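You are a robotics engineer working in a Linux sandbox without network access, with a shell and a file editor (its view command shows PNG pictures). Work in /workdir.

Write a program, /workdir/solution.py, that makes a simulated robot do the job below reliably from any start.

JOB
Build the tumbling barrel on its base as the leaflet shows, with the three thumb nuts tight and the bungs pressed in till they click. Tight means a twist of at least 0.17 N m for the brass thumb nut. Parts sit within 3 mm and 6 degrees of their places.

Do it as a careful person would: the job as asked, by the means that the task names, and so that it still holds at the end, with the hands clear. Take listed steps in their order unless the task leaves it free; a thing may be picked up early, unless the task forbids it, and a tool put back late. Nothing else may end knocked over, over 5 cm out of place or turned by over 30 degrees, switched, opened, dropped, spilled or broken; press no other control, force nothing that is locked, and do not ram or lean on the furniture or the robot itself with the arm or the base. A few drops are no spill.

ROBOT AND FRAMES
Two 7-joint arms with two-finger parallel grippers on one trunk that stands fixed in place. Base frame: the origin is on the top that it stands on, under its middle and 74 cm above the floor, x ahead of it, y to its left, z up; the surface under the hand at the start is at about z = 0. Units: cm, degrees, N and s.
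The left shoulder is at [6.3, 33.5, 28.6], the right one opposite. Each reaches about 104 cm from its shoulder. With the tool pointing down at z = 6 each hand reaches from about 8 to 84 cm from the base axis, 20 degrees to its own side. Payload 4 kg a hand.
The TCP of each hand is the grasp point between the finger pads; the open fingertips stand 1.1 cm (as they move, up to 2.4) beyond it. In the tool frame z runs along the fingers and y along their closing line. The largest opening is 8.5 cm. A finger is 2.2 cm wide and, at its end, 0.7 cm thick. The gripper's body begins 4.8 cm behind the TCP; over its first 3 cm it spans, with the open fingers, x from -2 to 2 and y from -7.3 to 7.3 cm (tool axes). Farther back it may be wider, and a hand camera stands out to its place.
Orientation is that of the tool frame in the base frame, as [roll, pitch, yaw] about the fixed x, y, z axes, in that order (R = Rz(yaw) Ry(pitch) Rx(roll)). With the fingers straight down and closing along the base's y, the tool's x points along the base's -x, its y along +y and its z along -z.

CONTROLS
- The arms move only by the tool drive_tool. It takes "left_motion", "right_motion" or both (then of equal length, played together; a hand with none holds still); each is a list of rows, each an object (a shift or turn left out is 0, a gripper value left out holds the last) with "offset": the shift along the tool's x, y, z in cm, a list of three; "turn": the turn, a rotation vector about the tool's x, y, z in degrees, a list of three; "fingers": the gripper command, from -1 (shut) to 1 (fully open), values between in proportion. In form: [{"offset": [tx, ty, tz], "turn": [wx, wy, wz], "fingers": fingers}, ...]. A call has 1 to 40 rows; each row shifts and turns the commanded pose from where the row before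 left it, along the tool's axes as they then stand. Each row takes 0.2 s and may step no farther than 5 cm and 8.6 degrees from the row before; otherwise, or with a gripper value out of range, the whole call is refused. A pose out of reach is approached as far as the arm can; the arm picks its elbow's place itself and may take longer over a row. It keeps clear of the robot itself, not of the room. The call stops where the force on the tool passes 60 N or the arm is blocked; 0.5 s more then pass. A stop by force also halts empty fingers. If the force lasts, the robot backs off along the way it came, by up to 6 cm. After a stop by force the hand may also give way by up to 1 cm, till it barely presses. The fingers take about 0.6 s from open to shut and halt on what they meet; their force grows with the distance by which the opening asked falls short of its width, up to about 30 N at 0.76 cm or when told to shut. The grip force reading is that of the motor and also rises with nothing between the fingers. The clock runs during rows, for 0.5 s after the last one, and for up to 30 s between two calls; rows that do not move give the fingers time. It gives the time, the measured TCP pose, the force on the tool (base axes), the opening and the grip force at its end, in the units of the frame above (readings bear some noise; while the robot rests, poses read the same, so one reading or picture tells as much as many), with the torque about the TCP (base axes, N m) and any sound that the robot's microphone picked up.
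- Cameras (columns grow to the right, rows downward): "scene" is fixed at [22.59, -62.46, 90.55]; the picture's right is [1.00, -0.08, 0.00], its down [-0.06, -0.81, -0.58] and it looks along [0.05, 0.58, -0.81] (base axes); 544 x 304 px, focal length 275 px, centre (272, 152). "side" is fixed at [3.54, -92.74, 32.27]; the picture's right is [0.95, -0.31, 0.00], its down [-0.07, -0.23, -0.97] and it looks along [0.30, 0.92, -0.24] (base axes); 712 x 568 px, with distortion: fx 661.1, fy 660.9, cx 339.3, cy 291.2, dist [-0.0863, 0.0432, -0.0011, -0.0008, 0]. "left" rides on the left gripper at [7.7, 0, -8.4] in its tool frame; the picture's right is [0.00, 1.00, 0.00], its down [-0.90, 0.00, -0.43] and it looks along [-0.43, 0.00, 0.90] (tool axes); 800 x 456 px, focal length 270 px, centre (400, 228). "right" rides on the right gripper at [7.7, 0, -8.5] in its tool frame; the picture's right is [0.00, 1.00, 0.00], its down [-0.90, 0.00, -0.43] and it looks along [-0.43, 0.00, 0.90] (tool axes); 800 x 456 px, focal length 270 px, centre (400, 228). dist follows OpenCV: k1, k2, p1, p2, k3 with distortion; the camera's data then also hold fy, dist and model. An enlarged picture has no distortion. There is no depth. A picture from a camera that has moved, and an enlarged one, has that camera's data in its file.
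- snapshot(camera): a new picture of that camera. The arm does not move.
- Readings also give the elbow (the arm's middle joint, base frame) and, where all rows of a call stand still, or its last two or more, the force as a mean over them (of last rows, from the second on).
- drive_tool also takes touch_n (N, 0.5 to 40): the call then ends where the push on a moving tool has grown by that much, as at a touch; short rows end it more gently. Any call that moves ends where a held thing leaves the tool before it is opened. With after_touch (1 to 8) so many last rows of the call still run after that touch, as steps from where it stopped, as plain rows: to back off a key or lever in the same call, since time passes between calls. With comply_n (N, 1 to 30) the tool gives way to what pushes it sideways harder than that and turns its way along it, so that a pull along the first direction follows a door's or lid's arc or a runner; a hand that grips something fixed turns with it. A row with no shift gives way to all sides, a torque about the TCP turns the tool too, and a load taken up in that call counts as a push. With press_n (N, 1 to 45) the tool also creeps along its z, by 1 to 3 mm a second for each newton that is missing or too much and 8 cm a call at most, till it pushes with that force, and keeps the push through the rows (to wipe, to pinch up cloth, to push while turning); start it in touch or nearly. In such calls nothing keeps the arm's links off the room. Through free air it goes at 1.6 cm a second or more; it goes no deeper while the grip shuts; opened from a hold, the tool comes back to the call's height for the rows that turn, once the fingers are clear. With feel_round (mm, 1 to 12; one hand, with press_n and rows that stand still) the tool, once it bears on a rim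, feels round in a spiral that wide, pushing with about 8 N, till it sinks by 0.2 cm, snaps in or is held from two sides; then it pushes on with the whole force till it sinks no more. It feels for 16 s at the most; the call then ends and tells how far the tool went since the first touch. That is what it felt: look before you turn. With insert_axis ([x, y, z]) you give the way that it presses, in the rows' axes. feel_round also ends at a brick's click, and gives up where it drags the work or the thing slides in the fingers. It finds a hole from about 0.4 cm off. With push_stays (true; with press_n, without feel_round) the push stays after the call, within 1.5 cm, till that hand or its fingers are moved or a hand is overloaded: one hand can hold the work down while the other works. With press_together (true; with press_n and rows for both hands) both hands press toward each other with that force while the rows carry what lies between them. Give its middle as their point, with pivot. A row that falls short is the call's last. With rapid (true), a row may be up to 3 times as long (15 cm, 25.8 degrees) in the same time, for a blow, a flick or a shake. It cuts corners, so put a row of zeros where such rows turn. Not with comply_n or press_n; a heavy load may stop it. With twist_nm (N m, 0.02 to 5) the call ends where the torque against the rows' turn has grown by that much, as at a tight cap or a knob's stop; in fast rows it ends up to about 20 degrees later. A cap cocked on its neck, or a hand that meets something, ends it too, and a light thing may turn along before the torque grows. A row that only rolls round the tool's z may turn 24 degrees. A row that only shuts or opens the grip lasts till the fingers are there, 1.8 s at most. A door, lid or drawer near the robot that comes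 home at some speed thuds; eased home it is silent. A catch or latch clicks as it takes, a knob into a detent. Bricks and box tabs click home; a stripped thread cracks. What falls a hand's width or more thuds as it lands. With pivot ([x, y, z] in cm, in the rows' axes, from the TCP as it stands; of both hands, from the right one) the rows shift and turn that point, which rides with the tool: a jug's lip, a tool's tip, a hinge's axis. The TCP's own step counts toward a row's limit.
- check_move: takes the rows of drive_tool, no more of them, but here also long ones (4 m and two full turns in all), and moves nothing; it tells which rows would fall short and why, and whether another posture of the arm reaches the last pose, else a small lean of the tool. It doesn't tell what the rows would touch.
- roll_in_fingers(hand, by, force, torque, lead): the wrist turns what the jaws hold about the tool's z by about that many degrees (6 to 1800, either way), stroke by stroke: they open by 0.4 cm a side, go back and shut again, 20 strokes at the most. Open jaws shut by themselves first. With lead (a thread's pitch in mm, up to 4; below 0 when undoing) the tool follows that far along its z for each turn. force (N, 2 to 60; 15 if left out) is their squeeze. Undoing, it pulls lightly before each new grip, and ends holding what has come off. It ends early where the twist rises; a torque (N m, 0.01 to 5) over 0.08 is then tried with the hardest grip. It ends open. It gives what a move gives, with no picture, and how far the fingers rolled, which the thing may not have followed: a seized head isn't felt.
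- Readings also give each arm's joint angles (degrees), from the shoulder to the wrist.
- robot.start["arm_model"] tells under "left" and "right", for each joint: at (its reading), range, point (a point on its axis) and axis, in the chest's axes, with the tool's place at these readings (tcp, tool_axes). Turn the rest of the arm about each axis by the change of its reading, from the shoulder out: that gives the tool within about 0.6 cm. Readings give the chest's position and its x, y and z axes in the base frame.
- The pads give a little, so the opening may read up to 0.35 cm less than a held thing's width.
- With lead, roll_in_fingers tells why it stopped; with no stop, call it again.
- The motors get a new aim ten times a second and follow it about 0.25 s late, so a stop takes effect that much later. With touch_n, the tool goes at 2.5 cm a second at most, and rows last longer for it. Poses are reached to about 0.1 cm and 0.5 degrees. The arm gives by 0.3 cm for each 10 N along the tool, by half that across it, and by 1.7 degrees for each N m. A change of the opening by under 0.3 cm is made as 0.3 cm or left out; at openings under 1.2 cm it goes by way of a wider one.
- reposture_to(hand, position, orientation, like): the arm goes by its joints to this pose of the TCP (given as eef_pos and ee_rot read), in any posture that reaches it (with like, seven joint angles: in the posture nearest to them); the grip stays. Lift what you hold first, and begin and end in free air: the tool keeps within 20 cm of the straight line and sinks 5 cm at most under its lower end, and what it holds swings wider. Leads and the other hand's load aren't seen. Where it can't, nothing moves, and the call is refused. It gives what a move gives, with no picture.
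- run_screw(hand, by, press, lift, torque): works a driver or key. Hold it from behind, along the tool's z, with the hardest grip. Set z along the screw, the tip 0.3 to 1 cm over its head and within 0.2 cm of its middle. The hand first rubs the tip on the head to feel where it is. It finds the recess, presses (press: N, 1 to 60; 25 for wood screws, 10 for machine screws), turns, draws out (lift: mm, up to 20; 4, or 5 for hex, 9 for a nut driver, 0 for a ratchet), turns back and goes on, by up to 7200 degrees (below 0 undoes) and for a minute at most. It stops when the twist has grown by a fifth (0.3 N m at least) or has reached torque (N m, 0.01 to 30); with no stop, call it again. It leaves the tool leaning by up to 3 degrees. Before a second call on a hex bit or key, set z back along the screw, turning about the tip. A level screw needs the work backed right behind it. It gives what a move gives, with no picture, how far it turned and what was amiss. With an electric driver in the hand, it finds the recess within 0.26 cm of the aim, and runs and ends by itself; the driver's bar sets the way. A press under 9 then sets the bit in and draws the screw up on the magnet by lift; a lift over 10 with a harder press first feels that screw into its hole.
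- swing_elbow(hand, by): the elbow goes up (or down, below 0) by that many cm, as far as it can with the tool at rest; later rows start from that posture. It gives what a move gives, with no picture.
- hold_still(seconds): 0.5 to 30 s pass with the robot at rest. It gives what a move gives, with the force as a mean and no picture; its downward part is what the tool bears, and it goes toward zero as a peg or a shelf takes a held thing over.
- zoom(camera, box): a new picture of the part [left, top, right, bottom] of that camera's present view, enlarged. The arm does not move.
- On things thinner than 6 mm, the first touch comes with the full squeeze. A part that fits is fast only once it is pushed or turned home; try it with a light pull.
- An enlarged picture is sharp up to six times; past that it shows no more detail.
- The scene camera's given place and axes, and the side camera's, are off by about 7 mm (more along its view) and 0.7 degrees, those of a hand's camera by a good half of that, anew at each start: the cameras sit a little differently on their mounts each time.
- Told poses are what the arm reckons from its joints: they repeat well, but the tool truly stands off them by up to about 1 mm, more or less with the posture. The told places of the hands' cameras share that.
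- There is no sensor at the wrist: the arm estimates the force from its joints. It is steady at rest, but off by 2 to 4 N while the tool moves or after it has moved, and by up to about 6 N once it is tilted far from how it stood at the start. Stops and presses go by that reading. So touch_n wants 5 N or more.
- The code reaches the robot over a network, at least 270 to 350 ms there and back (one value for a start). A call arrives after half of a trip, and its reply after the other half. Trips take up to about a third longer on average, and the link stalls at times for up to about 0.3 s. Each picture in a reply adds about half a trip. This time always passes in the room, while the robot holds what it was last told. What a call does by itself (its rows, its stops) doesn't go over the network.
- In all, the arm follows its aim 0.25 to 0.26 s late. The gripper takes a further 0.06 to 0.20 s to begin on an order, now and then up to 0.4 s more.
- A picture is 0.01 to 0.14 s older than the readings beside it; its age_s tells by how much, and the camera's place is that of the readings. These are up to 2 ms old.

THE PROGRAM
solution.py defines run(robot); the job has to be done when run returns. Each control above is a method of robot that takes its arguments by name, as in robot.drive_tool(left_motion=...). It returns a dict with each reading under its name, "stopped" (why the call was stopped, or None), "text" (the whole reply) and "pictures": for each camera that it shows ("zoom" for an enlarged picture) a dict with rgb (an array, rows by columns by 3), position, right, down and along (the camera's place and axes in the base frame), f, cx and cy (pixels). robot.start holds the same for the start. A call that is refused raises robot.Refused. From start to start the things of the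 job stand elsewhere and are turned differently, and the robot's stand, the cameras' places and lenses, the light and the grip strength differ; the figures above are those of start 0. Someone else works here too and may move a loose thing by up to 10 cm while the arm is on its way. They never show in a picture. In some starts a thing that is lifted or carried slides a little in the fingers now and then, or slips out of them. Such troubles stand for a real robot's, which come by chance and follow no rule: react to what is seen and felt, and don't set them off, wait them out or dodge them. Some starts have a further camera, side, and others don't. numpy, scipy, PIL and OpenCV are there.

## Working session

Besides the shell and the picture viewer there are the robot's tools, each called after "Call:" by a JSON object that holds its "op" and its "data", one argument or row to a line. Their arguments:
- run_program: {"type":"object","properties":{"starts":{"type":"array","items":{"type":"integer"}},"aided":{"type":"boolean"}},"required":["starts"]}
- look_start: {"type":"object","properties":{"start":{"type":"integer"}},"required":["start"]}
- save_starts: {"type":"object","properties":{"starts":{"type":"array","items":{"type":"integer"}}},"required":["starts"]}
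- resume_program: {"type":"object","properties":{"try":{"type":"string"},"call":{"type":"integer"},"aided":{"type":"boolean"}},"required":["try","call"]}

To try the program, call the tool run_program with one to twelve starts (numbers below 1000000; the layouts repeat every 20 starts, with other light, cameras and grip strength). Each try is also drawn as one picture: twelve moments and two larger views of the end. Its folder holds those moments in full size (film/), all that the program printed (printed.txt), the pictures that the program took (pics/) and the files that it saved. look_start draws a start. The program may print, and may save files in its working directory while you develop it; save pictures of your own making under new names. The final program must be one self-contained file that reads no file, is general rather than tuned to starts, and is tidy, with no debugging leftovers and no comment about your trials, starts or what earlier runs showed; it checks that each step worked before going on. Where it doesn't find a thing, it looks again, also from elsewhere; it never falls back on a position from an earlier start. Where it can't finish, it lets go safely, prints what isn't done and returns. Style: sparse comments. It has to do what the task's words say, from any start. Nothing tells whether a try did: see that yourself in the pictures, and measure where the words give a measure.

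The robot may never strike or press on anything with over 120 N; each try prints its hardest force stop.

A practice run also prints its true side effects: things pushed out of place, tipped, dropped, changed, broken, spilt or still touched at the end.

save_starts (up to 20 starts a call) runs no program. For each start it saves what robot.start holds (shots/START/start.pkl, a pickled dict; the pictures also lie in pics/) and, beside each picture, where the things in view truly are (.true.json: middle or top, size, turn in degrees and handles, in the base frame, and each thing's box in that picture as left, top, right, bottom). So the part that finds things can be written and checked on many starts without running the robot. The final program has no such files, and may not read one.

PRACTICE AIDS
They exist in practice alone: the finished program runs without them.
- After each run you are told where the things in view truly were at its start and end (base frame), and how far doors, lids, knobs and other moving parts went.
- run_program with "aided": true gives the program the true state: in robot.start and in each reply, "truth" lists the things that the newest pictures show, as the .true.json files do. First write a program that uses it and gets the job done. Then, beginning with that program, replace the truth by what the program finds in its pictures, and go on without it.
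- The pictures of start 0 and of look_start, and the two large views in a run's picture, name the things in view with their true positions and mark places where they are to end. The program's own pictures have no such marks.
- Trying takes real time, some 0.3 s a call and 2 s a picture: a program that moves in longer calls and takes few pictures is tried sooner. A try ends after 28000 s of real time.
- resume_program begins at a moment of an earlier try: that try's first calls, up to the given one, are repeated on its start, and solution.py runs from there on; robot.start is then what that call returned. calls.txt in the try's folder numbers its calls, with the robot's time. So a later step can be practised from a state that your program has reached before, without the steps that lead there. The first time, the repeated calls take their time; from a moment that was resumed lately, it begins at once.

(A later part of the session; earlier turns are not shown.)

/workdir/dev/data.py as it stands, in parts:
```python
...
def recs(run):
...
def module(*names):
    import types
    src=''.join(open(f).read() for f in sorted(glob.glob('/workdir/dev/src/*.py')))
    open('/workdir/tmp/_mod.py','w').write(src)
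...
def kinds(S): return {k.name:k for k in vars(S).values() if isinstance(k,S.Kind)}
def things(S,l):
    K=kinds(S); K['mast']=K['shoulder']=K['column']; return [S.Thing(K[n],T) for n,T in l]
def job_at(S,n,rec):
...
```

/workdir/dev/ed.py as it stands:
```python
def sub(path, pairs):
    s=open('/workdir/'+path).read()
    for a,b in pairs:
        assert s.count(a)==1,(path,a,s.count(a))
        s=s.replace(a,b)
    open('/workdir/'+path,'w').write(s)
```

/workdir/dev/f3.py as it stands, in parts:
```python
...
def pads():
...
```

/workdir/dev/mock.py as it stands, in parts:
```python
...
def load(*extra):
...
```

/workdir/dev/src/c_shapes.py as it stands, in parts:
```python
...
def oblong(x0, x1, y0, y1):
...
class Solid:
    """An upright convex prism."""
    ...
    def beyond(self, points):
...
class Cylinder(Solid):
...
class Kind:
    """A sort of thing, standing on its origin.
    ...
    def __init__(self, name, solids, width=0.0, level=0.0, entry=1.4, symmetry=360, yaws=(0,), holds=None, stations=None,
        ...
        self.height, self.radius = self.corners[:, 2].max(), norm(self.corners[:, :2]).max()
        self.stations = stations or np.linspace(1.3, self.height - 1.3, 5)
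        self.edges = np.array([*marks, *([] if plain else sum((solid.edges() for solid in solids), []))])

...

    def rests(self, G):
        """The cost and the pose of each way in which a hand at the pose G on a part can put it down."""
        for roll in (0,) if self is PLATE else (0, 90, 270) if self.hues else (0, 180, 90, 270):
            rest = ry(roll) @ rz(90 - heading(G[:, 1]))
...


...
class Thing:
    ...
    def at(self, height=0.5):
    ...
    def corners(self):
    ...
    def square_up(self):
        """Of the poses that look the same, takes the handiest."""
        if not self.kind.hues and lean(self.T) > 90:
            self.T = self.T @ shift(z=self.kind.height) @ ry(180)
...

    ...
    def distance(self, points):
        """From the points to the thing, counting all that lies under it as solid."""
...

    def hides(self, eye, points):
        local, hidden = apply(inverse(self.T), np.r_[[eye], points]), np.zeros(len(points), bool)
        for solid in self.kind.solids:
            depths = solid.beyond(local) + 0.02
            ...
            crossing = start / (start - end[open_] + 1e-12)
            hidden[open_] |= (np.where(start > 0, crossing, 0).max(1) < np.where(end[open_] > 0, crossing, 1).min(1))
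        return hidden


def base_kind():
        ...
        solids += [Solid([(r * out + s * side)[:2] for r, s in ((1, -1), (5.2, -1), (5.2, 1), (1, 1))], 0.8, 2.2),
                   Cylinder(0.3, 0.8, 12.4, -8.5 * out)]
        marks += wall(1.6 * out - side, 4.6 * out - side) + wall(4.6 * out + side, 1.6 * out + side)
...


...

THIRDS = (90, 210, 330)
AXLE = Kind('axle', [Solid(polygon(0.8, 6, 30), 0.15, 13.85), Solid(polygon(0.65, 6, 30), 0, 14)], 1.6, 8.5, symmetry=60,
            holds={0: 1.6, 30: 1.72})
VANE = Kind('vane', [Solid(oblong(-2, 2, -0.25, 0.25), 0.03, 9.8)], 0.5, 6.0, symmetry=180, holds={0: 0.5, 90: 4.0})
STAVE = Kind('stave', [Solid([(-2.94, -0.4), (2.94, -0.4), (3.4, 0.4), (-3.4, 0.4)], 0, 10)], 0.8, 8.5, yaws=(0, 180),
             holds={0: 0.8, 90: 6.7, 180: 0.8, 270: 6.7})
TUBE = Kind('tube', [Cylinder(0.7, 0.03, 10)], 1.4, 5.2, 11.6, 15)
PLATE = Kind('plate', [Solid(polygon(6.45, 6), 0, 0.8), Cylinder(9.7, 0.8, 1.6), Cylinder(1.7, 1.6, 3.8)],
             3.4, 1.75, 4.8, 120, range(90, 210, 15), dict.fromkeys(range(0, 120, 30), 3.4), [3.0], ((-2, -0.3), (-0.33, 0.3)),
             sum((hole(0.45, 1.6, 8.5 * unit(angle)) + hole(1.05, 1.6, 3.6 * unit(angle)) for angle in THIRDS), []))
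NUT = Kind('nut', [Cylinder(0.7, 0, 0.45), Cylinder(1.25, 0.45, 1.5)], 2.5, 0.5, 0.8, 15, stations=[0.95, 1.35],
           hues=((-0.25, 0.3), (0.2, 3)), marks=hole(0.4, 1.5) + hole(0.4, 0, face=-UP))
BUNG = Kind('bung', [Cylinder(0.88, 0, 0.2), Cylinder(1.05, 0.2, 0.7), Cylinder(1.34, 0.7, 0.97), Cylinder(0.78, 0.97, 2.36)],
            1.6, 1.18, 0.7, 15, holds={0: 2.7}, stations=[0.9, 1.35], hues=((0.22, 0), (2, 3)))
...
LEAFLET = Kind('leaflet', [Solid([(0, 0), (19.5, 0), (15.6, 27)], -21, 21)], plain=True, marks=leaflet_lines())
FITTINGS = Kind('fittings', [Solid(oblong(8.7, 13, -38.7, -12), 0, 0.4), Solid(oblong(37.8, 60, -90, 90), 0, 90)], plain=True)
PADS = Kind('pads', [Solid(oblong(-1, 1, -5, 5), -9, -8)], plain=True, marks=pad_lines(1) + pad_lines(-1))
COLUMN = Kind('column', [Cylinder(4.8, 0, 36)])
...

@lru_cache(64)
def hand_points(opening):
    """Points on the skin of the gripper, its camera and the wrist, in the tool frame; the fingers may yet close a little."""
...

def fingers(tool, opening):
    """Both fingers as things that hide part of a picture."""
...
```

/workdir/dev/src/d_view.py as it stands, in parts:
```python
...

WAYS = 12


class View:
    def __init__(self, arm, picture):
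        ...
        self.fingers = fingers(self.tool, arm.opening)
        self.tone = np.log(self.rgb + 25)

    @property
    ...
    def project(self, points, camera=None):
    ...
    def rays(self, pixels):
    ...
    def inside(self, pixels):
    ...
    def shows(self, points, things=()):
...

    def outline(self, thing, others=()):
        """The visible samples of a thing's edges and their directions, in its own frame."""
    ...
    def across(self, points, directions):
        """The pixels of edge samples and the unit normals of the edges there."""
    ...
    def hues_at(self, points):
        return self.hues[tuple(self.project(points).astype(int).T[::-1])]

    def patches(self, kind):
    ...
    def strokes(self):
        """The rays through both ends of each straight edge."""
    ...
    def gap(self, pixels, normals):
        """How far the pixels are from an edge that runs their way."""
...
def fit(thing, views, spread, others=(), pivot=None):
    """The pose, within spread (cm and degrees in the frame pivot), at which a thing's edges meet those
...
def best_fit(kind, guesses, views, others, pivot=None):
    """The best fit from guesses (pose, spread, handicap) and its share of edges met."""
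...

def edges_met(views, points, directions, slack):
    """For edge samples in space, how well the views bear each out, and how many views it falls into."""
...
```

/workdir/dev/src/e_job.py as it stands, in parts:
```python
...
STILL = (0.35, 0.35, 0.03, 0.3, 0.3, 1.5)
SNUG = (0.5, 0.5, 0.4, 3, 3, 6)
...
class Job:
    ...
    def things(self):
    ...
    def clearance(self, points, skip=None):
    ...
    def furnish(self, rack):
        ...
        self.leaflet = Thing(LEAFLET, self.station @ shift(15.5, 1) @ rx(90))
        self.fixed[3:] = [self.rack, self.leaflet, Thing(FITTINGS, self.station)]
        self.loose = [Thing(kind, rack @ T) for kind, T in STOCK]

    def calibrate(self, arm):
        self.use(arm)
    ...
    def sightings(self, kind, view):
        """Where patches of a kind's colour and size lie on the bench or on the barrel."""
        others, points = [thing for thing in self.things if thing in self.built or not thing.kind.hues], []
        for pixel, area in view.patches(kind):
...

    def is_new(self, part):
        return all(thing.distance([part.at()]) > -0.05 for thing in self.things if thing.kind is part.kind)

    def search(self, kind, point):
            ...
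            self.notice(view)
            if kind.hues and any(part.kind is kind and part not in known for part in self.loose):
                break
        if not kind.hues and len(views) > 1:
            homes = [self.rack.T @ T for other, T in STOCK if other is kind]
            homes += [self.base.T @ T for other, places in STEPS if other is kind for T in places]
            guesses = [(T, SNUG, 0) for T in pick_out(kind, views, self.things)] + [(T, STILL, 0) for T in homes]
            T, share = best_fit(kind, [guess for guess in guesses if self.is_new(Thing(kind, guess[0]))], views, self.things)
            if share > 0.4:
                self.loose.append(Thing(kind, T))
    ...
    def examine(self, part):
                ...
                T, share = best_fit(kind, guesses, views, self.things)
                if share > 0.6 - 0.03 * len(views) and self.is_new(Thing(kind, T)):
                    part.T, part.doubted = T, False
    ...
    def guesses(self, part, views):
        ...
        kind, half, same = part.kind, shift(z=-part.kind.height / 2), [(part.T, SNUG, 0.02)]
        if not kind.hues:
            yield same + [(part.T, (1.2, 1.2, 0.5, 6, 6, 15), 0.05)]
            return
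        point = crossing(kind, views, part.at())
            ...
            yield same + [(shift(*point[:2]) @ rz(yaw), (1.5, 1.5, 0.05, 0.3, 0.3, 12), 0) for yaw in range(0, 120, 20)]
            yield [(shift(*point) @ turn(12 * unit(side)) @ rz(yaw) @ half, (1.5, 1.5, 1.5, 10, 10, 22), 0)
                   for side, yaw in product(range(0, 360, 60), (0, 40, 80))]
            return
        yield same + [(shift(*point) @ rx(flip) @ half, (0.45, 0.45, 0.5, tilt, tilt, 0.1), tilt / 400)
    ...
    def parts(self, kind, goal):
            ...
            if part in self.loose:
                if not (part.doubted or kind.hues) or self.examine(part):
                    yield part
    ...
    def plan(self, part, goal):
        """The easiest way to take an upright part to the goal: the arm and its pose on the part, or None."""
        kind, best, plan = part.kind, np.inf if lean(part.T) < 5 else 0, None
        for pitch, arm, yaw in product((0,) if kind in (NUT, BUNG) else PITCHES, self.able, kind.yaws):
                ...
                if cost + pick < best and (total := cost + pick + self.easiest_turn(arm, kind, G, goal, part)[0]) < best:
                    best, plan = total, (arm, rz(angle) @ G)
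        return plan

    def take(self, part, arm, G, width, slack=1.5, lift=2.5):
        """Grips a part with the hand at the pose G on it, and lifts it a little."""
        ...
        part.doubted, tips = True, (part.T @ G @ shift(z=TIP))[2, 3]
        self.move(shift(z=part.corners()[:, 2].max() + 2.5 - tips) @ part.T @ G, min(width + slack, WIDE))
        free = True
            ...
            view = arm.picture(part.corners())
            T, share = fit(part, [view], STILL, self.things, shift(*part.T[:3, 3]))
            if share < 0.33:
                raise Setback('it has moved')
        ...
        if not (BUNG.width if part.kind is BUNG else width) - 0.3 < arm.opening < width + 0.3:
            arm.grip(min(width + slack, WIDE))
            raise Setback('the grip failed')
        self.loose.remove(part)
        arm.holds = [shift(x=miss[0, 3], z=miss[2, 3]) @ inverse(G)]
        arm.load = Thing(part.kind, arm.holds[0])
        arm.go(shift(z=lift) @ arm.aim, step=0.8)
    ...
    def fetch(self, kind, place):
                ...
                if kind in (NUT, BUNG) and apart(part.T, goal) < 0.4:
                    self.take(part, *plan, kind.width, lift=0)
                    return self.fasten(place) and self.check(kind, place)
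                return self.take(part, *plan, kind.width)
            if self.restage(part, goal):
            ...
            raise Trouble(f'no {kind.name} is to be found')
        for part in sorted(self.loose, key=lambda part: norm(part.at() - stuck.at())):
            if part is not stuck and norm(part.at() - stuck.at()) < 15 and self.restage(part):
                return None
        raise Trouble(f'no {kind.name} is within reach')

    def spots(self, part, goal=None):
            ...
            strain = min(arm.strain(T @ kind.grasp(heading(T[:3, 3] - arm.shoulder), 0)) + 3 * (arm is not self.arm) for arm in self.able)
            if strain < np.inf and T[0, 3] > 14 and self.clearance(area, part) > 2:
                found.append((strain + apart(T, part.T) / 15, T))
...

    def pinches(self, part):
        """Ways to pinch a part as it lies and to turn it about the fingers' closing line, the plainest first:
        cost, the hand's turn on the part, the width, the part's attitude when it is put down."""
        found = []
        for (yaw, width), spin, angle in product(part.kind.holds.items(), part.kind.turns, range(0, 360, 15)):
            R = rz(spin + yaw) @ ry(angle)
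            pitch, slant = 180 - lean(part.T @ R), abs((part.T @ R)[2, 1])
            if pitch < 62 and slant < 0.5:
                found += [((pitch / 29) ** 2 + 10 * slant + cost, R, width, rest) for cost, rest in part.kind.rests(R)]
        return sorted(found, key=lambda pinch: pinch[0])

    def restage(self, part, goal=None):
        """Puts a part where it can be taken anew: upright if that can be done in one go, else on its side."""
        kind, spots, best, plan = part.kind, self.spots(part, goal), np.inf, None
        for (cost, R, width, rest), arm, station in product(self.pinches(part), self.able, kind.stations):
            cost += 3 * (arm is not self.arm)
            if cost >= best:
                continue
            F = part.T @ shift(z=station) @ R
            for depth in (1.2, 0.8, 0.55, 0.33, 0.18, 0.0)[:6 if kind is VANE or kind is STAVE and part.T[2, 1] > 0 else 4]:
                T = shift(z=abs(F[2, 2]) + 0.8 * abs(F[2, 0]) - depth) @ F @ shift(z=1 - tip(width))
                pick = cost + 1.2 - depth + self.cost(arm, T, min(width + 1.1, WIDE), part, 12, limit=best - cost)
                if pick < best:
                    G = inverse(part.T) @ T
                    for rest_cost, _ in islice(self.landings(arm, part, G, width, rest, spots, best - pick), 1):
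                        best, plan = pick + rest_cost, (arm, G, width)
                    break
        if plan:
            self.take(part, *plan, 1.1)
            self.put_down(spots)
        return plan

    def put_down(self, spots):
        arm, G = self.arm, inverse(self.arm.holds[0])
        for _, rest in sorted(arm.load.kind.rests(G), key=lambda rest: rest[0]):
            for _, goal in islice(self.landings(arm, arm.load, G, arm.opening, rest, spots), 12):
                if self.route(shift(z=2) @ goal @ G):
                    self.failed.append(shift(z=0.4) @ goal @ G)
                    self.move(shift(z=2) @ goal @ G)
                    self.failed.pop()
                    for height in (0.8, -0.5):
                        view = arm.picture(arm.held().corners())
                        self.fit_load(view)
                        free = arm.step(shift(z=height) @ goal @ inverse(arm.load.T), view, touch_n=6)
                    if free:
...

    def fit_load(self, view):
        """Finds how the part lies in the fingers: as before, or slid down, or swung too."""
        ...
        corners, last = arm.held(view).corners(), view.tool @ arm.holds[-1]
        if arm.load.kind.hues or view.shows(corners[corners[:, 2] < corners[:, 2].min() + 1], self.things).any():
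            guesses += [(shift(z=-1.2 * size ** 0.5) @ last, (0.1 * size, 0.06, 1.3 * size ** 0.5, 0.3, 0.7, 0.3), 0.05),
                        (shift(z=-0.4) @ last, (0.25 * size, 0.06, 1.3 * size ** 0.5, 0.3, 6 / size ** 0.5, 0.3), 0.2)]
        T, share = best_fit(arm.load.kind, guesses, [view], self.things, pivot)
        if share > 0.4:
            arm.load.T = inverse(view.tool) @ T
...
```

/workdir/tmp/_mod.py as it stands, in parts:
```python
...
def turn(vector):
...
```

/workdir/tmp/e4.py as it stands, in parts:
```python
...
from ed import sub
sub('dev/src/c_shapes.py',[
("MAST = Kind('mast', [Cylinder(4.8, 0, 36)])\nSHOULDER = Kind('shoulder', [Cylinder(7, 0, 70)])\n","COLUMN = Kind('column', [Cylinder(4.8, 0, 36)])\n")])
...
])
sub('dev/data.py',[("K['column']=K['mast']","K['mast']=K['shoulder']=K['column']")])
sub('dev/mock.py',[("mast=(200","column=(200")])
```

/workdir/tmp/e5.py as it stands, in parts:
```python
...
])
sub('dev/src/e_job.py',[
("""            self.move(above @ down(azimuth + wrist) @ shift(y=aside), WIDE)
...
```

```bash
cd /workdir && cp -r dev/src bak/src4 && cat > tmp/e6.py <<'EOF'
import sys; sys.path.insert(0,'/workdir/dev')
from ed import sub
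s=open('/workdir/dev/src/c_shapes.py').read()
old_hand=s[s.index('@lru_cache(64)\ndef hand_points'):s.index('def fingers(')]
sub('dev/src/c_shapes.py',[
("""        self.stations = stations or np.linspace(1.3, self.height - 1.3, 5)
""","""        self.stations, self.long = stations or np.linspace(1.3, self.height - 1.3, 5), self.height > 9
"""),
("(0, 90, 270) if self.hues else (0, 180, 90, 270)","(0, 180, 90, 270) if self.long else (0, 90, 270)"),
("if not self.kind.hues and lean(self.T) > 90:","if self.kind.long and lean(self.T) > 90:"),
("""    def hides(self, eye, points):
        local, hidden = apply(inverse(self.T), np.r_[[eye], points]), np.zeros(len(points), bool)
""","""    def cuts(self, eye, points):
        \"\"\"The share of each line from the eye to a point that lies before the thing.\"\"\"
        local, shares = apply(inverse(self.T), np.r_[[eye], points]), np.ones(len(points))
"""),
("""            hidden[open_] |= (np.where(start > 0, crossing, 0).max(1) < np.where(end[open_] > 0, crossing, 1).min(1))
        return hidden
""","""            into, out = np.where(start > 0, crossing, 0).max(1), np.where(end[open_] > 0, crossing, 1).min(1)
            shares[open_] = np.minimum(shares[open_], np.where(into < out, into, 1))
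        return shares

    def hides(self, eye, points):
        return self.cuts(eye, points) < 1
"""),
("Cylinder(0.3, 0.8, 12.4, -8.5 * out)]","Cylinder(0.3, 0.8, 12.4, -8.5 * out), Cylinder(0.6, 0.8, 12.3, -8.5 * out)]"),
("THIRDS = (90, 210, 330)\n","THIRDS = (90, 210, 330)\nGREY, BLUE, WOOD = ((-0.6, -0.75), (-0.04, -0.09)), ((-3, -3), (-0.15, -0.44)), ((-0.14, -0.2), (0.15, 0.2))\n"),
("holds={0: 1.6, 30: 1.72})","holds={0: 1.6, 30: 1.72}, hues=GREY)"),
("holds={0: 0.5, 90: 4.0})","holds={0: 0.5, 90: 4.0}, hues=BLUE)"),
("holds={0: 0.8, 90: 6.7, 180: 0.8, 270: 6.7})","holds={0: 0.8, 90: 6.7, 180: 0.8, 270: 6.7}, hues=WOOD)"),
("1.4, 5.2, 11.6, 15)","1.4, 5.2, 11.6, 15, hues=GREY)"),
("""FITTINGS = Kind('fittings', [Solid(oblong(8.7, 13, -38.7, -12), 0, 0.4), Solid(oblong(37.8, 60, -90, 90), 0, 90)], plain=True)
""","""STRIP = Kind('strip', [Solid(oblong(8.7, 13, -38.7, -12), 0, 0.4)], plain=True)
WALL = Kind('wall', [Solid(oblong(37.8, 60, -130, 130), 0, 90)], plain=True)
NEXT_BENCH = Kind('next bench', [Solid(oblong(-22, 38, -30, 30), 0, 14), Solid(oblong(13, 38, -24, 24), 0, 28)], plain=True)
"""),
(old_hand,'''def skin(x0, x1, y0, y1, zs, pitch=0.95):
    """Points round an oblong at each of the heights zs."""
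    xs, ys = (np.linspace(a, b, int((b - a) / pitch) + 2) for a, b in ((x0, x1), (y0, y1)))
    return [(x, y, z) for x, y, z in product(xs, ys, zs) if x in (x0, x1) or y in (y0, y1) or len(zs) > 1 and z == zs[0]]


@lru_cache(64)
def hand_points(opening):
    """Points on the skin of the gripper, its camera and the wrist, in the tool frame; the fingers may yet close a little."""
    h, end, points = opening / 2, tip(max(opening - 1.2, 0)), []
    # Across a finger: z, half its breadth, its inner and its outer side.
    cuts = np.array([(-8.3, 1.95, 3, 6.4 + h / 4), (-6.4, 1.35, 3, 6.4 + h / 4), (end - 4.5, 1.35, h, h + 3.2),
                     (end - 2.7, 1.1, h, h + 1.35), (end - 0.7, 1.1, h, h + 1.35), (end - 0.4, 1.1, h, h + 0.7), (end, 0.75, h, h + 0.7)])
    for z in np.r_[cuts[-2:, 0], np.arange(end - 0.7, -8.3, -0.8)]:
        x, inner, outer = (np.interp(z, cuts[:, 0], column) for column in cuts.T[1:])
        points += skin(-x, x, inner, outer, [z]) + skin(-x, x, -outer, -inner, [z])
    for x0, x1, y, z0, z1 in ((-1.95, 1.95, 4, -4.8, -7.5), (-3.75, 3.75, 3.75, -7.5, -13), (-5.5, -3.75, 2.5, -8.3, -10),
                              (3.75, 9.9, 1.4, -8, -12.5), (3, 7.9, 4.7, -14, -15)):
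        points += skin(x0, x1, -y, y, np.arange(z0, z1, -0.95))
    points += [4.6 * unit(angle + 9 * z) - z * UP for z in range(13, 35) for angle in range(0, 360, 15 if z < 19 else 60)]
    return np.array(points, float)


'''),
])
s=open('/workdir/dev/src/d_view.py').read()
old_search=s[s.index('def edges_met('):s.index('def calibrate(')]
sub('dev/src/d_view.py',[
("""        self.tone = np.log(self.rgb + 25)
""","""        self.tone, self.depths = np.log(self.rgb + 25), None
"""),
("""    def outline(self, thing, others=()):""","""    def sound(self, things):
        \"\"\"Notes on a coarse grid how far one can see before known things are in the way.\"\"\"
        pixels = np.indices(self.size // COARSE + 1).T * COARSE
        ends = self.eye + 100 * self.rays(pixels.reshape(-1, 2))
        depths = 100 * np.min([thing.cuts(self.eye, ends) for thing in [*self.fingers, *things]], 0)
        self.depths = cv2.erode(depths.reshape(pixels.shape[:2]), np.ones((2, 2)), anchor=(0, 0))

    def pixel_of(self, points):
        return np.clip(self.project(points) + 0.5, 0, self.size - 1).astype(int).T[::-1]

    def bare(self, points):
        \"\"\"Which points are in the picture and in front of the known things.\"\"\"
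        return self.inside(self.project(points)) & (norm(points - self.eye) + 0.1 < self.depths[tuple(self.pixel_of(points) // COARSE)].T)

    def outline(self, thing, others=()):"""),
("""        return self.hues[tuple(self.project(points).astype(int).T[::-1])]
""","""        return self.hues[tuple(self.pixel_of(points))]

    def tinted(self, kind, points):
        hues = self.hues_at(points) - self.arm.wood
        return np.all((hues > kind.hues[0]) & (hues < kind.hues[1]), -1)
"""),
("WAYS = 12\n","WAYS, COARSE = 12, 6\n"),
(old_search,'''def edges_met(view, points, directions, slack):
    """How well the view bears out each edge sample in space, and whether the sample is bare."""
    bare = view.bare(points)
    return bare * np.exp(-(view.gap(*view.across(points, directions)) * norm(points - view.eye) / view.f / slack) ** 2), bare


def stray_lines(views, length):
    """The ends of straight edges in space that the views agree on and that belong to no known thing."""
    lines = []
    for one, other in combinations(views, 2):
        planes = np.cross(*other.strokes.transpose(1, 0, 2))
        ends = one.eye + (planes @ (other.eye - one.eye) / (one.strokes @ planes.T + 1e-12))[..., None] * one.strokes[:, :, None]
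        ends = ends.transpose(0, 2, 1, 3)
        sights = ends.mean(2) - other.eye
        between = np.sum(np.cross(other.strokes[:, 0], sights) * np.cross(sights, other.strokes[:, 1]), 2) > 0
        spans, heights = norm(ends[:, :, 1] - ends[:, :, 0]), ends[..., 2]
        lines.append(ends[between & (spans > 2.5) & (spans < 1.1 * length) & (heights.min(2) > 0.15) & (heights.max(2) < 17)])
    lines = np.concatenate(lines)
    points, spans = np.linspace(lines[:, 0], lines[:, 1], 9), lines[:, 1] - lines[:, 0]
    met, shown = np.sum([edges_met(view, points, spans + 0 * points, 0.15) for view in views], (0, 2))
    found = []
    for i in np.argsort((15 - met) / np.maximum(shown, 27) * norm(spans) ** 0.5)[:600]:
        if all(norm(points[4, i] - line.mean(0)) > 0.5 for line in found):
            found.append(lines[i])
    return found[:40]


def stray_points(kind, views, near):
    """Points in space that have the kind's colour wherever they are bare."""
    points = near * [1, 1, 0] + np.random.default_rng(0).uniform((-25, -25, 0), (25, 25, 13), (400000, 3))
    votes = sum(view.bare(points) * np.where(view.tinted(kind, points), 1, -9) for view in views)
    return points[votes > 1]


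def likeness(kind, poses, views, slack):
    """For many poses of a kind's middle, how well the views bear out its edges and its colour."""
    edges, met, shown = kind.edges[::len(kind.edges) // 70 | 1].copy(), 0, 0
    edges[:, 2] -= kind.height / 2
    for view in views:
        eyes = np.einsum('mji,mj->mi', poses[:, :3, :3], view.eye - poses[:, :3, 3])
        one, other = (eyes @ edges[:, i:i + 3].T > np.sum(edges[:, i:i + 3] * edges[:, :3], 1) for i in (6, 9))
        pose, sample = np.nonzero((one != other) | (one & (edges[:, 12] > 0)))
        arms, directions = (np.einsum('kij,kj->ki', poses[pose, :3, :3], edges[sample, i:i + 3]) for i in (0, 3))
        here, bare = edges_met(view, poses[pose, :3, 3] + arms, directions, slack)
        tinted = view.tinted(kind, poses[pose, :3, 3] + 0.7 * arms)
        met += np.bincount(pose, here * (0.4 + 0.6 * tinted) + 0.4 * bare * tinted, len(poses))
        shown += np.bincount(pose, bare, len(poses))
    return met / (shown + 30)


def hone(kind, poses, views, slacks):
    """A random search from many poses of a kind's middle: the best likeness and the pose of the part there."""
    random = np.random.default_rng(0)
    for slack in slacks:
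        score = likeness(kind, poses, views, slack)
        best = poses[np.argsort(-score)[:10]]
        poses = np.r_[best, np.repeat(best, 15, 0) @ many(*random.normal(0, slack, (2, 150, 3)) * [[[0.5, 0.5, 0.8]], [[5, 5, 15]]])]
    return score.max(), best[0] @ shift(z=-kind.height / 2)


def scatter(kind, points, views):
    """Searches for a part that lies anyhow at some of the points."""
    random = np.random.default_rng(0)
    for _ in range(8 if len(points) else 0):
        poses = many(random.choice(points, 1200), Rotation.from_quat(random.normal(size=(1200, 4))).as_rotvec(degrees=True))
        yield hone(kind, poses, views, np.geomspace(1.3, 0.2, 10))


def pick_out(kind, views, near):
    """Searches for a long part by its colour or along stray lines."""
    if kind is VANE:
        yield from scatter(kind, stray_points(kind, views, near), views)
    random = np.random.default_rng(0)
    for a, b in stray_lines(views, kind.height):
        play = abs(kind.height - norm(b - a)) / 2
        poses = placed((a + b) / 2, along(b - a)) @ many(np.zeros((300, 3)), random.uniform(0, 360, (300, 1)) * UP)
        poses = poses @ many(np.c_[-random.choice(kind.solids[0].outline, 300), random.uniform(-play, play, 300)], np.zeros((300, 3)))
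        yield hone(kind, poses, views, (0.5, 0.35, 0.2))


'''),
])
sub('dev/src/e_job.py',[
("Thing(FITTINGS, self.station)]","Thing(STRIP, self.station), Thing(WALL, self.station),\n                          *(Thing(NEXT_BENCH, self.station @ shift(y=y)) for y in (80, -100))]"),
("if thing in self.built or not thing.kind.hues]","if thing in self.built or thing.kind not in (PLATE, NUT, BUNG)]"),
("""    def is_new(self, part):
        return all(thing.distance([part.at()]) > -0.05 for thing in self.things if thing.kind is part.kind)
""","""    def plausible(self, part, views):
        \"\"\"Whether a part at this pose is clear of the bench and the known things, and shows its colour.\"\"\"
        core = (part.corners() + 2 * part.at()) / 3
        tinted = np.concatenate([view.tinted(part.kind, core[view.shows(core, self.things)]) for view in views])
        return (tinted.sum() > 0.4 * len(tinted) and part.corners()[:, 2].min() > -0.5
                and not any(thing.holds(core).mean() > 0.2 for thing in self.things))

    def likeliest(self, kind, found, views):
        \"\"\"The best poses that a search finds in the views.\"\"\"
        for view in views:
            view.sound(self.things)
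        poses = (T for _, T in sorted(found, key=lambda find: -find[0]))
        return list(islice((T for T in poses if self.plausible(Thing(kind, T), views)), 6))
"""),
("if kind.hues and any(part.kind is kind","if not kind.long and any(part.kind is kind"),
("if not kind.hues and len(views) > 1:","if kind.long and len(views) > 1:"),
("""            guesses = [(T, SNUG, 0) for T in pick_out(kind, views, self.things)] + [(T, STILL, 0) for T in homes]
            T, share = best_fit(kind, [guess for guess in guesses if self.is_new(Thing(kind, guess[0]))], views, self.things)
""","""            guesses = [(T, SNUG, 0) for T in self.likeliest(kind, pick_out(kind, views, point), views)]
            guesses += [(T, STILL, 0) for T in homes if self.plausible(Thing(kind, T), views)]
            T, share = best_fit(kind, guesses, views, self.things)
"""),
("and self.is_new(Thing(kind, T)):","and self.plausible(Thing(kind, T), views):"),
("""        if not kind.hues:
            yield same + [(part.T, (1.2, 1.2, 0.5, 6, 6, 15), 0.05)]
""","""        if kind.long:
            yield same + [(T, (1.2, 1.2, 0.5, 6, 6, 15), 0.05) for T in (part.T, shift(z=-part.corners()[:, 2].min()) @ part.T)]
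"""),
("""            yield [(shift(*point) @ turn(12 * unit(side)) @ rz(yaw) @ half, (1.5, 1.5, 1.5, 10, 10, 22), 0)
                   for side, yaw in product(range(0, 360, 60), (0, 40, 80))]
""","""            poses = self.likeliest(kind, scatter(kind, [point], views), views)
            yield [(T @ rz(yaw), (0.7, 0.7, 0.7, 5, 5, 22), 0) for T, yaw in product(poses, (0, 40, 80))]
"""),
("if not (part.doubted or kind.hues) or self.examine(part):","if kind.long and not part.doubted or self.examine(part):"),
("if arm.load.kind.hues or view.shows(","if not arm.load.kind.long or view.shows("),
])
sub('dev/src/c_shapes.py',[
("""    def cuts(self, eye, points):""","""    def holds(self, points):
        local = apply(inverse(self.T), points)
        return np.any([solid.beyond(local).max(1) < 0 for solid in self.kind.solids], 0)

    def cuts(self, eye, points):"""),
])
sub('dev/data.py',[("K['mast']=K['shoulder']=K['column'];","K['mast']=K['shoulder']=K['column']; K['fittings']=K['strip'];")])
EOF
python3 tmp/e6.py && cat > dev/q1.py <<'EOF'
"""offline test of the search for long parts: q1.py run-glob"""
import sys,time,re; sys.path.insert(0,'/workdir/dev')
from data import *
S=module(); K=kinds(S); print(len(S.hand_points(2.)))
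for path in sorted(sum((glob.glob('/workdir/runs/'+g) for g in sys.argv[1].split(',')),[])):
    run=path.split('/')[-1]; n=int(run.split('start')[1]); L=open(path+'/log.txt').read().split('\n'); R={d['call']:d for d in recs(run)}
    first=False
    for i,l in enumerate(L):
        if 'slipped out' in l: first=True
        if l.startswith('> search'): point=np.array(re.findall(r'-?[\d.]+',l.split('[')[1].split(']')[0]),float)
        m=re.match(r'    best \[(.*?)\] search (\w+) ([\d.]+)',l)
        if m and (first or 'ERR' in l):
            calls=[int(c) for c in m[1].split(',')]; kind=K[m[2]]; first=False
            if len(sys.argv)>2 and str(calls[0]) not in sys.argv[2:]: continue
            J=job_at(S,n,R[calls[-1]]); A={a.name:a for a in J.arms}
            for c in calls: A[R[c]['hand']].error=R[c]['error']; A[R[c]['hand']].wood=R[c]['wood']
            V=[view(S,A,R[c]) for c in calls]; t0=time.time()
            truth=[t for c in calls for t in R[c]['truth'] or [] if kind.name in t['name'] and all(S.norm(o.at()-t['centre'])>1 for o in J.things if o.kind is kind)]
            P=J.likeliest(kind,S.pick_out(kind,V,point),V)
            F=[S.fit(S.Thing(kind,T),V,S.SNUG,J.things) for T in P]
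            err=lambda T: min([S.norm(S.Thing(kind,T).at()-t['centre']) for t in truth]+[99])
            print(run,calls[0],kind.name,'old',m[3],'ok' if 'ERR [ 0.' in l or 'ERR [-0.' in l or 'ERR [0.' in l else 'no','true',[(t['centre'],t['tilt']) for t in truth[-1:]],'d %.0f'%(S.norm((point-truth[-1]['centre'])[:2]) if truth else -1),' '.join('%.2f/%.1f'%(s,err(T)) for T,s in F),'t %.0f'%(time.time()-t0),flush=True)
EOF
OMP_NUM_THREADS=1 python3 dev/q1.py '032_start8[0357]' > tmp/o1.txt 2>&1 & OMP_NUM_THREADS=1 python3 dev/q1.py '032_start8[68],030_start7[26]' > tmp/o2.txt 2>&1; wait; cat tmp/o1.txt tmp/o2.txt
```

```text
1219
032_start80 43 axle old 0.68 ok true [([31.5, 0.0, 7.8], 0)] d 0 0.69/0.1 0.69/0.1 0.32/16.2 0.35/16.7 0.34/17.0 0.30/17.1 t 6
032_start80 65 vane old 0.72 ok true [([40.9, 9.6, 2.0], 90)] d 7 0.72/0.1 0.72/0.1 0.72/0.1 0.72/0.1 0.72/0.1 0.72/0.1 t 12
032_start80 147 vane old 0.76 ok true [([25.8, -5.2, 2.8], 90)] d 6 0.80/0.1 t 11
032_start80 213 stave old 0.61 ok true [([39.0, 7.8, 1.0], 89)] d 8 0.61/0.0 0.61/0.1 0.34/0.6 0.61/0.0 0.36/2.3 0.27/11.8 t 6
032_start80 418 tube old 0.72 ok true [([43.5, 13.7, 5.6], 0)] d 10 0.73/0.0 0.33/8.1 0.41/8.4 0.39/8.1 0.35/20.0 0.32/8.1 t 4
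032_start83 88 vane old 0.45 no true [([27.2, 5.0, 2.3], 90)] d 13 0.71/0.1 0.71/0.1 0.71/0.1 0.71/0.1 0.70/0.1 0.71/0.1 t 16
032_start83 112 vane old 0.68 ok true [([27.2, 5.0, 2.3], 90)] d 8 0.69/0.1 0.68/0.1 0.68/0.1 0.69/0.1 0.68/0.1 0.69/0.1 t 11
032_start85 64 vane old 0.75 ok true [([28.4, 12.8, 3.1], 113)] d 10 0.76/0.1 0.76/0.1 0.76/0.1 0.76/0.1 0.76/0.1 0.76/0.1 t 13
032_start87 40 axle old 0.74 no true [([45.1, 10.5, 1.4], 90)] d 13 0.58/0.0 0.57/0.0 0.58/0.0 0.57/0.0 0.57/0.0 0.57/0.0 t 7
032_start87 56 axle old 0.57 ok true [([45.1, 10.5, 1.4], 90)] d 12 0.57/0.1 0.57/0.1 0.57/0.1 0.57/0.1 0.57/0.1 0.57/0.1 t 7
032_start87 127 vane old 0.35 no true [([36.8, -3.2, 2.3], 90)] d 4 0.72/0.1 0.72/0.1 0.72/0.1 0.72/0.1 0.72/0.1 0.72/0.1 t 14
1219
030_start72 232 stave old 0.64 ok true [([47.7, -29.9, 0.8], 90)] d 16 0.65/0.2 0.64/0.2 0.65/0.2 0.65/0.2 0.64/0.2 0.65/0.2 t 7
030_start72 253 stave old 0.66 ok true [([58.1, 31.8, 0.4], 90)] d 8 0.63/0.1 0.66/0.1 0.66/0.1 0.63/0.1 0.63/0.1 0.63/0.1 t 7
030_start72 295 stave old 0.70 ok true [([59.1, 33.5, 0.4], 90)] d 2 0.71/0.1 0.71/0.1 0.71/0.1 0.71/0.1 0.71/0.1 0.70/0.1 t 7
030_start76 105 vane old 0.78 ok true [([13.7, 22.1, 1.5], 98)] d 9 0.78/0.1 0.77/0.1 0.77/0.1 0.77/0.1 0.77/0.1 0.77/0.1 t 13
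032_start86 199 stave old 0.62 no true [([33.2, 2.1, 2.2], 98)] d 6 0.60/0.1 0.43/20.4 0.32/11.0 0.24/15.9 0.34/19.7 0.32/15.9 t 8
032_start86 215 stave old 0.59 ok true [([33.2, 2.1, 2.2], 98)] d 10 0.60/0.1 0.60/0.1 0.59/0.1 0.60/0.1 0.59/38.3 0.37/2.2 t 8
032_start86 319 tube old 0.76 ok true [([36.5, -1.5, 5.8], 0)] d 0 0.37/12.5 0.46/11.3 0.37/11.3 0.46/11.3 0.41/12.6 0.45/12.5 t 4
032_start88 43 axle old 0.53 ok true [([38.3, 20.7, 1.4], 90)] d 13 0.52/0.2 0.53/0.1 0.53/0.1 0.53/0.1 0.53/0.1 0.53/0.1 t 6
032_start88 129 vane old 0.35 no true [([10.0, -15.6, 0.3], 90)] d 25 0.25/25.9 t 11
032_start88 178 vane old 0.75 ok true [([10.0, -15.6, 0.3], 90)] d 6 0.74/0.2 0.74/0.2 0.75/0.2 0.74/0.2 0.75/0.2 0.74/0.2 t 12
032_start88 215 vane old 0.63 ok true [([62.4, 23.6, 2.0], 90)] d 6 0.63/0.2 0.63/0.1 0.63/0.2 0.63/0.2 0.63/0.2 0.63/0.2 t 11
032_start88 267 vane old 0.78 ok true [([59.7, 24.0, 4.9], 180)] d 7 0.77/0.1 0.77/0.1 0.77/0.1 0.77/0.1 0.77/0.1 0.77/0.1 t 12
032_start88 310 vane old 0.63 ok true [([42.0, -1.9, 0.7], 93)] d 16 0.61/0.2 0.63/0.2 0.61/0.2 0.61/0.2 0.61/0.2 0.64/0.2 t 15
032_start88 345 vane old 0.70 ok true [([12.4, 2.0, 0.3], 90)] d 7 0.70/0.2 0.70/0.2 0.70/0.2 0.70/0.2 0.70/0.2 0.70/0.2 t 13
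032_start88 381 vane old 0.65 ok true [([19.0, -15.5, 0.7], 85)] d 3 0.64/0.2 0.64/0.2 0.64/0.2 0.65/0.2 0.64/0.2 0.63/0.1 t 12
032_start88 512 vane old 0.69 ok true [([17.5, -16.1, 0.3], 90)] d 2 0.70/0.1 0.69/0.1 0.69/0.1 0.69/0.2 0.67/0.1 0.66/0.2 t 13
032_start88 713 stave old 0.43 no true [([33.8, 6.9, 2.6], 90)] d 22 0.29/18.5 0.33/25.6 0.30/18.3 0.31/25.7 0.30/18.3 0.38/41.0 t 8
```

```bash
cd /workdir && cat > tmp/e7.py <<'EOF'
import sys; sys.path.insert(0,'/workdir/dev')
from ed import sub
sub('dev/src/c_shapes.py',[
("Cylinder(0.3, 0.8, 12.4, -8.5 * out), Cylinder(0.6, 0.8, 12.3, -8.5 * out)]","Cylinder(0.6, 0.8, 12.4, -8.5 * out)]"),
("""    def rests(self, G):""","""    def righted(self, G, width):
        \"\"\"The hand's pose on a part after it has shut at the pose G; thin parts turn their faces to the pads.\"\"\"
        if width > 1:
            return G
        swing = Rotation.align_vectors([[0, np.sign(G[1, 1]), 0]], [G[:3, 1]])[0].as_rotvec(degrees=True)
        return placed(apply(G, 1.4 * UP) * [1, 0, 1], turn(swing) @ G) @ shift(z=-1.4)

    def rests(self, G):"""),
])
s=open('/workdir/dev/src/e_job.py').read()
old=s[s.index('    def pinches(self, part):'):s.index('    def put_down(self, spots):')]
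sub('dev/src/e_job.py',[
("""        core = (part.corners() + 2 * part.at()) / 3
""","""        middle = part.kind.height / 2 * UP
        core = apply(part.T, np.concatenate([middle + (part.kind.corners - middle) * [0.9, 0.9, z] for z in (0.15, 0.5)]))
"""),
("tinted.sum() > 0.4 * len(tinted) and","tinted.sum() > 0.4 * len(tinted) + 3 and"),
("np.inf if lean(part.T) < 5 else 0","np.inf if lean(part.T) < 8 else 0"),
("    def take(self, part, arm, G, width, slack=1.5, lift=2.5):","    def take(self, part, arm, G, width, opening, lift=2.5):"),
("@ part.T @ G, min(width + slack, WIDE))","@ part.T @ G, opening)"),
("""            T, share = fit(part, [view], STILL, self.things, shift(*part.T[:3, 3]))
""","""            guesses = [(part.T, STILL, 0), (part.T, (0.3, 0.3, 0.03, 5, 5, 1.5), 0.2)]
            T, share = best_fit(part.kind, guesses, [view], [thing for thing in self.things if thing is not part], shift(*part.T[:3, 3]))
"""),
("            arm.grip(min(width + slack, WIDE))\n","            arm.grip(opening)\n"),
("@ inverse(G)]\n        arm.load = Thing(part.kind, arm.holds[0])","@ inverse(part.kind.righted(G, width))]\n        arm.load = Thing(part.kind, arm.holds[0])"),
("self.take(part, *plan, kind.width, lift=0)","self.take(part, *plan, lift=0)"),
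("return self.take(part, *plan, kind.width)","return self.take(part, *plan)"),
("the arm and its pose on the part, or None.","arm, its pose on the part, width and opening, or None."),
("best, plan = total, (arm, rz(angle) @ G)","best, plan = total, (arm, rz(angle) @ G, kind.width, kind.width + 1.5)"),
("""        for part in sorted(self.loose, key=lambda part: norm(part.at() - stuck.at())):
            if part is not stuck and norm(part.at() - stuck.at()) < 15 and self.restage(part):
                return None
        raise Trouble(f'no {kind.name} is within reach')
""","""        if not any(self.restage(part) for part in self.blockers(stuck)):
            raise Trouble(f'no {kind.name} is within reach')

    def blockers(self, stuck):
        \"\"\"The fewest loose neighbours that have to go before a part can be pinched.\"\"\"
        loose, spots = self.loose, self.spots(stuck)
        near = sorted((part for part in loose if part is not stuck), key=lambda part: norm(part.at(0.2) - stuck.at()) - part.kind.radius)
        for count in (1, 2, 3, 5):
            self.loose = near[count:] + [stuck]
            plan, self.loose = self.regrip(stuck, spots), loose
            if plan:
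                points = apply(stuck.T @ plan[1], hand_points(plan[3]))
                return sorted(near[:count], key=lambda part: part.distance(points))
        return []
"""),
("""            if strain < np.inf and T[0, 3] > 14 and self.clearance(area, part) > 2:""",
 """            if strain < np.inf and T[0, 3] > 14 and self.clearance(area, part) > 2 and (goal is not None or apart(T, part.T) > 18):"""),
("""\"\"\"Free places on the bench, the handiest first; from each the part could go to the goal.\"\"\"""","""\"\"\"Free places on the bench, the handiest first, from which the part could go to the goal, or else out of the way.\"\"\""""),
(old,'''    def pinches(self, part):
        """Ways to pinch a part as it lies and to turn it about the fingers' closing line, the plainest first: cost, the
        hand's pose at the part's axis, the width, how far the fingers right the part, its attitude when it is put down."""
        kind, up, found = part.kind, part.T[2, :3], []
        for (yaw, width), spin, angle in product(kind.holds.items(), kind.turns, range(0, 360, 15)):
            R = rz(spin + yaw) @ ry(angle)
            slant, axis = 90 - np.degrees(np.arccos(np.clip(R[:3, 1] @ up, -1, 1))), np.cross(up, R[:3, 1])
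            across = shift(x=(width < 1) * (kind.radius - 0.9) * np.clip(2 * up[0], -1, 1))
            for give in (0, 0.6 * slant, slant) if width < 1 and 12 < abs(slant) < 62 else (0,):
                F = across @ turn(give * axis / max(norm(axis), 1e-9)) @ R
                pitch = 180 - lean(part.T @ F)
                if pitch < 62 and abs(slant - give) < 30:
                    cost = (pitch / 29) ** 2 + abs(slant - give) / 6 + abs(give) / 15 + 1.5 * (width > 3.5)
                    found += [(cost + more, F, width, abs(give), rest) for more, rest in kind.rests(R)]
        return sorted(found, key=lambda pinch: pinch[0])

    def regrip(self, part, spots):
        """The easiest way to take a part to one of the spots: arm, its pose on the part, width and opening, or None."""
        kind, best, plan = part.kind, np.inf, None
        for (cost, F, width, give, rest), arm, station in product(self.pinches(part), self.able, kind.stations):
            cost += 3 * (arm is not self.arm)
            if cost >= best:
                continue
            F = part.T @ shift(z=station) @ F
            for depth in (1.2, 0.8, 0.55, 0.33, 0.18, 0.0)[:6 if kind is VANE or kind is STAVE and part.T[2, 1] > 0 else 4]:
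                T = shift(z=abs(F[2, 2]) + 0.8 * abs(F[2, 0]) - depth) @ F @ shift(z=1 - tip(width))
                opening = min(round(width + 1.1 + max(depth, 0.8) * give / 22, 1), WIDE)
                pick = cost + 1.2 - depth + self.cost(arm, T, opening, part, 12, limit=best - cost)
                if pick < best:
                    G = inverse(part.T) @ T
                    for more, _ in islice(self.landings(arm, part, kind.righted(G, width), width, rest, spots, best - pick), 1):
                        best, plan = pick + more, (arm, G, width, opening)
                    break
        return plan

    def restage(self, part, goal=None):
        """Puts a part where it can be taken anew: upright if that can be done in one go, else on its side."""
        spots = self.spots(part, goal)
        if plan := self.regrip(part, spots):
            self.take(part, *plan)
            self.put_down(spots)
        return plan

'''),
("""                        self.fit_load(view)
                        free = arm.step(shift(z=height)""","""                        self.fit_load(view, (1.2, 0.06, 1.2, 0.3, 12, 0.3))
                        free = arm.step(shift(z=height)"""),
("    def fit_load(self, view):","    def fit_load(self, view, *spreads):"),
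("""        T, share = best_fit(arm.load.kind, guesses, [view], self.things, pivot)
""","""        T, share = best_fit(arm.load.kind, guesses + [(last, spread, 0.12) for spread in spreads], [view], self.things, pivot)
"""),
])
EOF
python3 tmp/e7.py && cat > dev/q2.py <<'EOF'
"""offline test of regrip on the states at which restage was called: q2.py runs [only failed]"""
import sys,time,re; sys.path.insert(0,'/workdir/dev')
from data import *
S=module(); K=kinds(S)
def state(run,call,R=None):
    n=int(run.split('start')[1]); R=R or {d['call']:d for d in recs(run)}; J=job_at(S,n,R[call])
    J.fixed=J.fixed[:5]+[S.Thing(S.STRIP,J.station),S.Thing(S.WALL,J.station),*(S.Thing(S.NEXT_BENCH,J.station@S.shift(y=y)) for y in (80,-100))]
    return J
if __name__=='__main__':
  for path in sorted(sum((glob.glob('/workdir/runs/'+g) for g in sys.argv[1].split(',')),[])):
    run=path.split('/')[-1]; L=open(path+'/log.txt').read().split('\n'); R={d['call']:d for d in recs(run)}; call=0; seen=set()
    for i,l in enumerate(L):
        if m:=re.match(r'    best \[(.*?)\] examine',l): call=int(m[1].split(',')[-1])+1
        if (m:=re.match(r'> restage (\w+) \[(.*?)\].*\] yaw',l)) and l.count('yaw')==2 and m[2] not in seen and call in R:
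            seen.add(m[2]); failed='False' in L[i+1]
            if len(sys.argv)>2 and not failed: continue
            J=state(run,call,R); p=np.array(m[2].split(),float); part=min(J.loose,key=lambda t:S.norm(t.T[:3,3]-p)); t0=time.time()
            plan=J.regrip(part,J.spots(part)); t1=time.time()
            def show(plan):
                T=part.T@plan[1]; return '%s pitch %.0f slant %.0f w %.1f op %.1f'%(plan[0].name,180-S.lean(T),np.degrees(np.arcsin(T[2,1])),*plan[2:])
            print(run,call,m[1],part.at(),'lean %.0f'%S.lean(part.T),'old',not failed,'new',show(plan) if plan else [(b.kind.name,b.at().round().tolist()) for b in J.blockers(part)],'t %.0f %.0f'%(t1-t0,time.time()-t1),flush=True)
EOF
OMP_NUM_THREADS=1 python3 dev/q2.py '032_start8[0357]' > tmp/o1.txt 2>&1 & OMP_NUM_THREADS=1 python3 dev/q2.py '032_start8[68],030_start7[26]' > tmp/o2.txt 2>&1; wait; cat tmp/o1.txt tmp/o2.txt
```

```text
032_start80 76 vane [40.87  9.61  1.9 ] lean 90 old True new left pitch 30 slant -0 w 0.5 op 1.6 t 2 0
032_start80 158 vane [25.77 -5.22  2.73] lean 90 old True new left pitch 30 slant -0 w 0.5 op 1.6 t 1 0
032_start80 224 stave [39.04  7.79  1.1 ] lean 90 old True new right pitch 18 slant -10 w 6.7 op 7.8 t 1 0
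032_start83 123 vane [27.14  4.96  2.27] lean 90 old False new left pitch 22 slant -16 w 0.5 op 2.5 t 3 0
032_start85 75 vane [28.38 12.78  3.06] lean 67 old False new left pitch 7 slant 0 w 0.5 op 3.4 t 1 0
032_start87 67 axle [45.15 10.53  1.44] lean 90 old True new right pitch 30 slant -0 w 1.7 op 2.8 t 1 0
032_start87 76 axle [45.15 10.52  1.38] lean 90 old True new right pitch 30 slant 0 w 1.7 op 2.8 t 1 0
032_start87 178 vane [55.86 -1.96  4.57] lean 29 old False new [] t 4 18
030_start72 244 stave [ 47.81 -30.03   0.76] lean 89 old True new left pitch 14 slant -1 w 6.7 op 7.8 t 1 0
030_start72 264 stave [58.07 31.75  0.4 ] lean 89 old True new left pitch 14 slant -0 w 6.7 op 7.8 t 1 0
030_start72 277 stave [58.16 31.83  0.38] lean 89 old True new left pitch 14 slant -0 w 6.7 op 7.8 t 1 0
030_start72 306 stave [59.18 33.47  0.4 ] lean 90 old True new left pitch 15 slant 0 w 6.7 op 7.8 t 1 0
030_start72 319 stave [58.54 32.33  0.39] lean 88 old True new left pitch 13 slant 0 w 6.7 op 7.8 t 1 0
030_start72 332 stave [59.07 32.55  0.37] lean 90 old True new left pitch 15 slant 0 w 6.7 op 7.8 t 1 0
030_start72 345 stave [59.23 32.58  0.38] lean 90 old False new [] t 1 1
030_start76 116 vane [13.76 22.09  1.5 ] lean 82 old False new [('tube', [19.0, 24.0, 6.0])] t 1 1
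030_start76 147 vane [13.76 22.07  1.41] lean 83 old False new [('tube', [26.0, 24.0, 6.0]), ('stave', [17.0, 8.0, 6.0]), ('stave', [21.0, 8.0, 6.0])] t 2 4
032_start86 226 stave [33.1   2.08  2.25] lean 82 old True new left pitch 38 slant -9 w 6.7 op 7.8 t 1 0
032_start86 417 nut [ 50.13 -27.61   0.88] lean 34 old True new right pitch 16 slant -16 w 2.5 op 3.6 t 1 0
032_start86 497 nut [ 40.95 -23.58   0.67] lean 1 old True new right pitch 16 slant -1 w 2.5 op 3.6 t 1 0
032_start86 585 bung [ 55.8  -31.42   1.19] lean 102 old False new [] t 1 4
032_start86 620 bung [ 55.79 -31.44   1.17] lean 102 old False new [] t 1 3
032_start88 54 axle [38.39 20.72  1.31] lean 90 old True new left pitch 30 slant -1 w 1.7 op 2.8 t 1 0
032_start88 189 vane [ 10.03 -15.58   0.19] lean 90 old True new right pitch 45 slant 0 w 4.0 op 5.1 t 1 0
032_start88 227 vane [62.47 23.68  1.94] lean 90 old True new left pitch 15 slant 0 w 0.5 op 1.6 t 1 0
032_start88 321 vane [42.03 -1.79  0.6 ] lean 87 old True new left pitch 42 slant -5 w 4.0 op 5.1 t 1 0
032_start88 356 vane [12.42  1.96  0.12] lean 90 old True new left pitch 30 slant 0 w 4.0 op 5.1 t 1 0
032_start88 392 vane [ 19.04 -15.52   0.58] lean 84 old True new left pitch 51 slant -1 w 4.0 op 5.1 t 2 0
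032_start88 402 vane [ 19.03 -15.56   0.56] lean 84 old True new left pitch 51 slant -1 w 4.0 op 5.1 t 1 0
032_start88 413 vane [ 19.04 -15.55   0.57] lean 84 old True new left pitch 51 slant -1 w 4.0 op 5.1 t 1 0
032_start88 421 vane [ 19.04 -15.52   0.56] lean 84 old True new left pitch 51 slant -1 w 4.0 op 5.1 t 1 0
032_start88 431 vane [ 19.04 -15.57   0.54] lean 84 old True new left pitch 51 slant -1 w 4.0 op 5.1 t 1 0
032_start88 444 vane [ 19.05 -15.53   0.57] lean 84 old True new left pitch 51 slant -1 w 4.0 op 5.1 t 2 0
032_start88 452 vane [ 19.05 -15.54   0.57] lean 84 old True new left pitch 51 slant -1 w 4.0 op 5.1 t 1 0
032_start88 462 vane [ 19.03 -15.57   0.58] lean 84 old True new left pitch 51 slant -1 w 4.0 op 5.1 t 1 0
032_start88 471 vane [ 19.05 -15.56   0.58] lean 84 old True new left pitch 51 slant -1 w 4.0 op 5.1 t 1 0
032_start88 483 vane [ 19.03 -15.6    0.56] lean 84 old True new left pitch 51 slant -0 w 4.0 op 5.1 t 1 0
032_start88 523 vane [ 17.57 -16.04   0.15] lean 90 old True new left pitch 60 slant -1 w 4.0 op 5.1 t 1 0
032_start88 545 vane [11.38 -6.57  0.17] lean 90 old True new left pitch 30 slant 1 w 4.0 op 5.1 t 1 0
032_start88 724 stave [49.37 -6.87  3.65] lean 90 old False new [] t 6 20
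```

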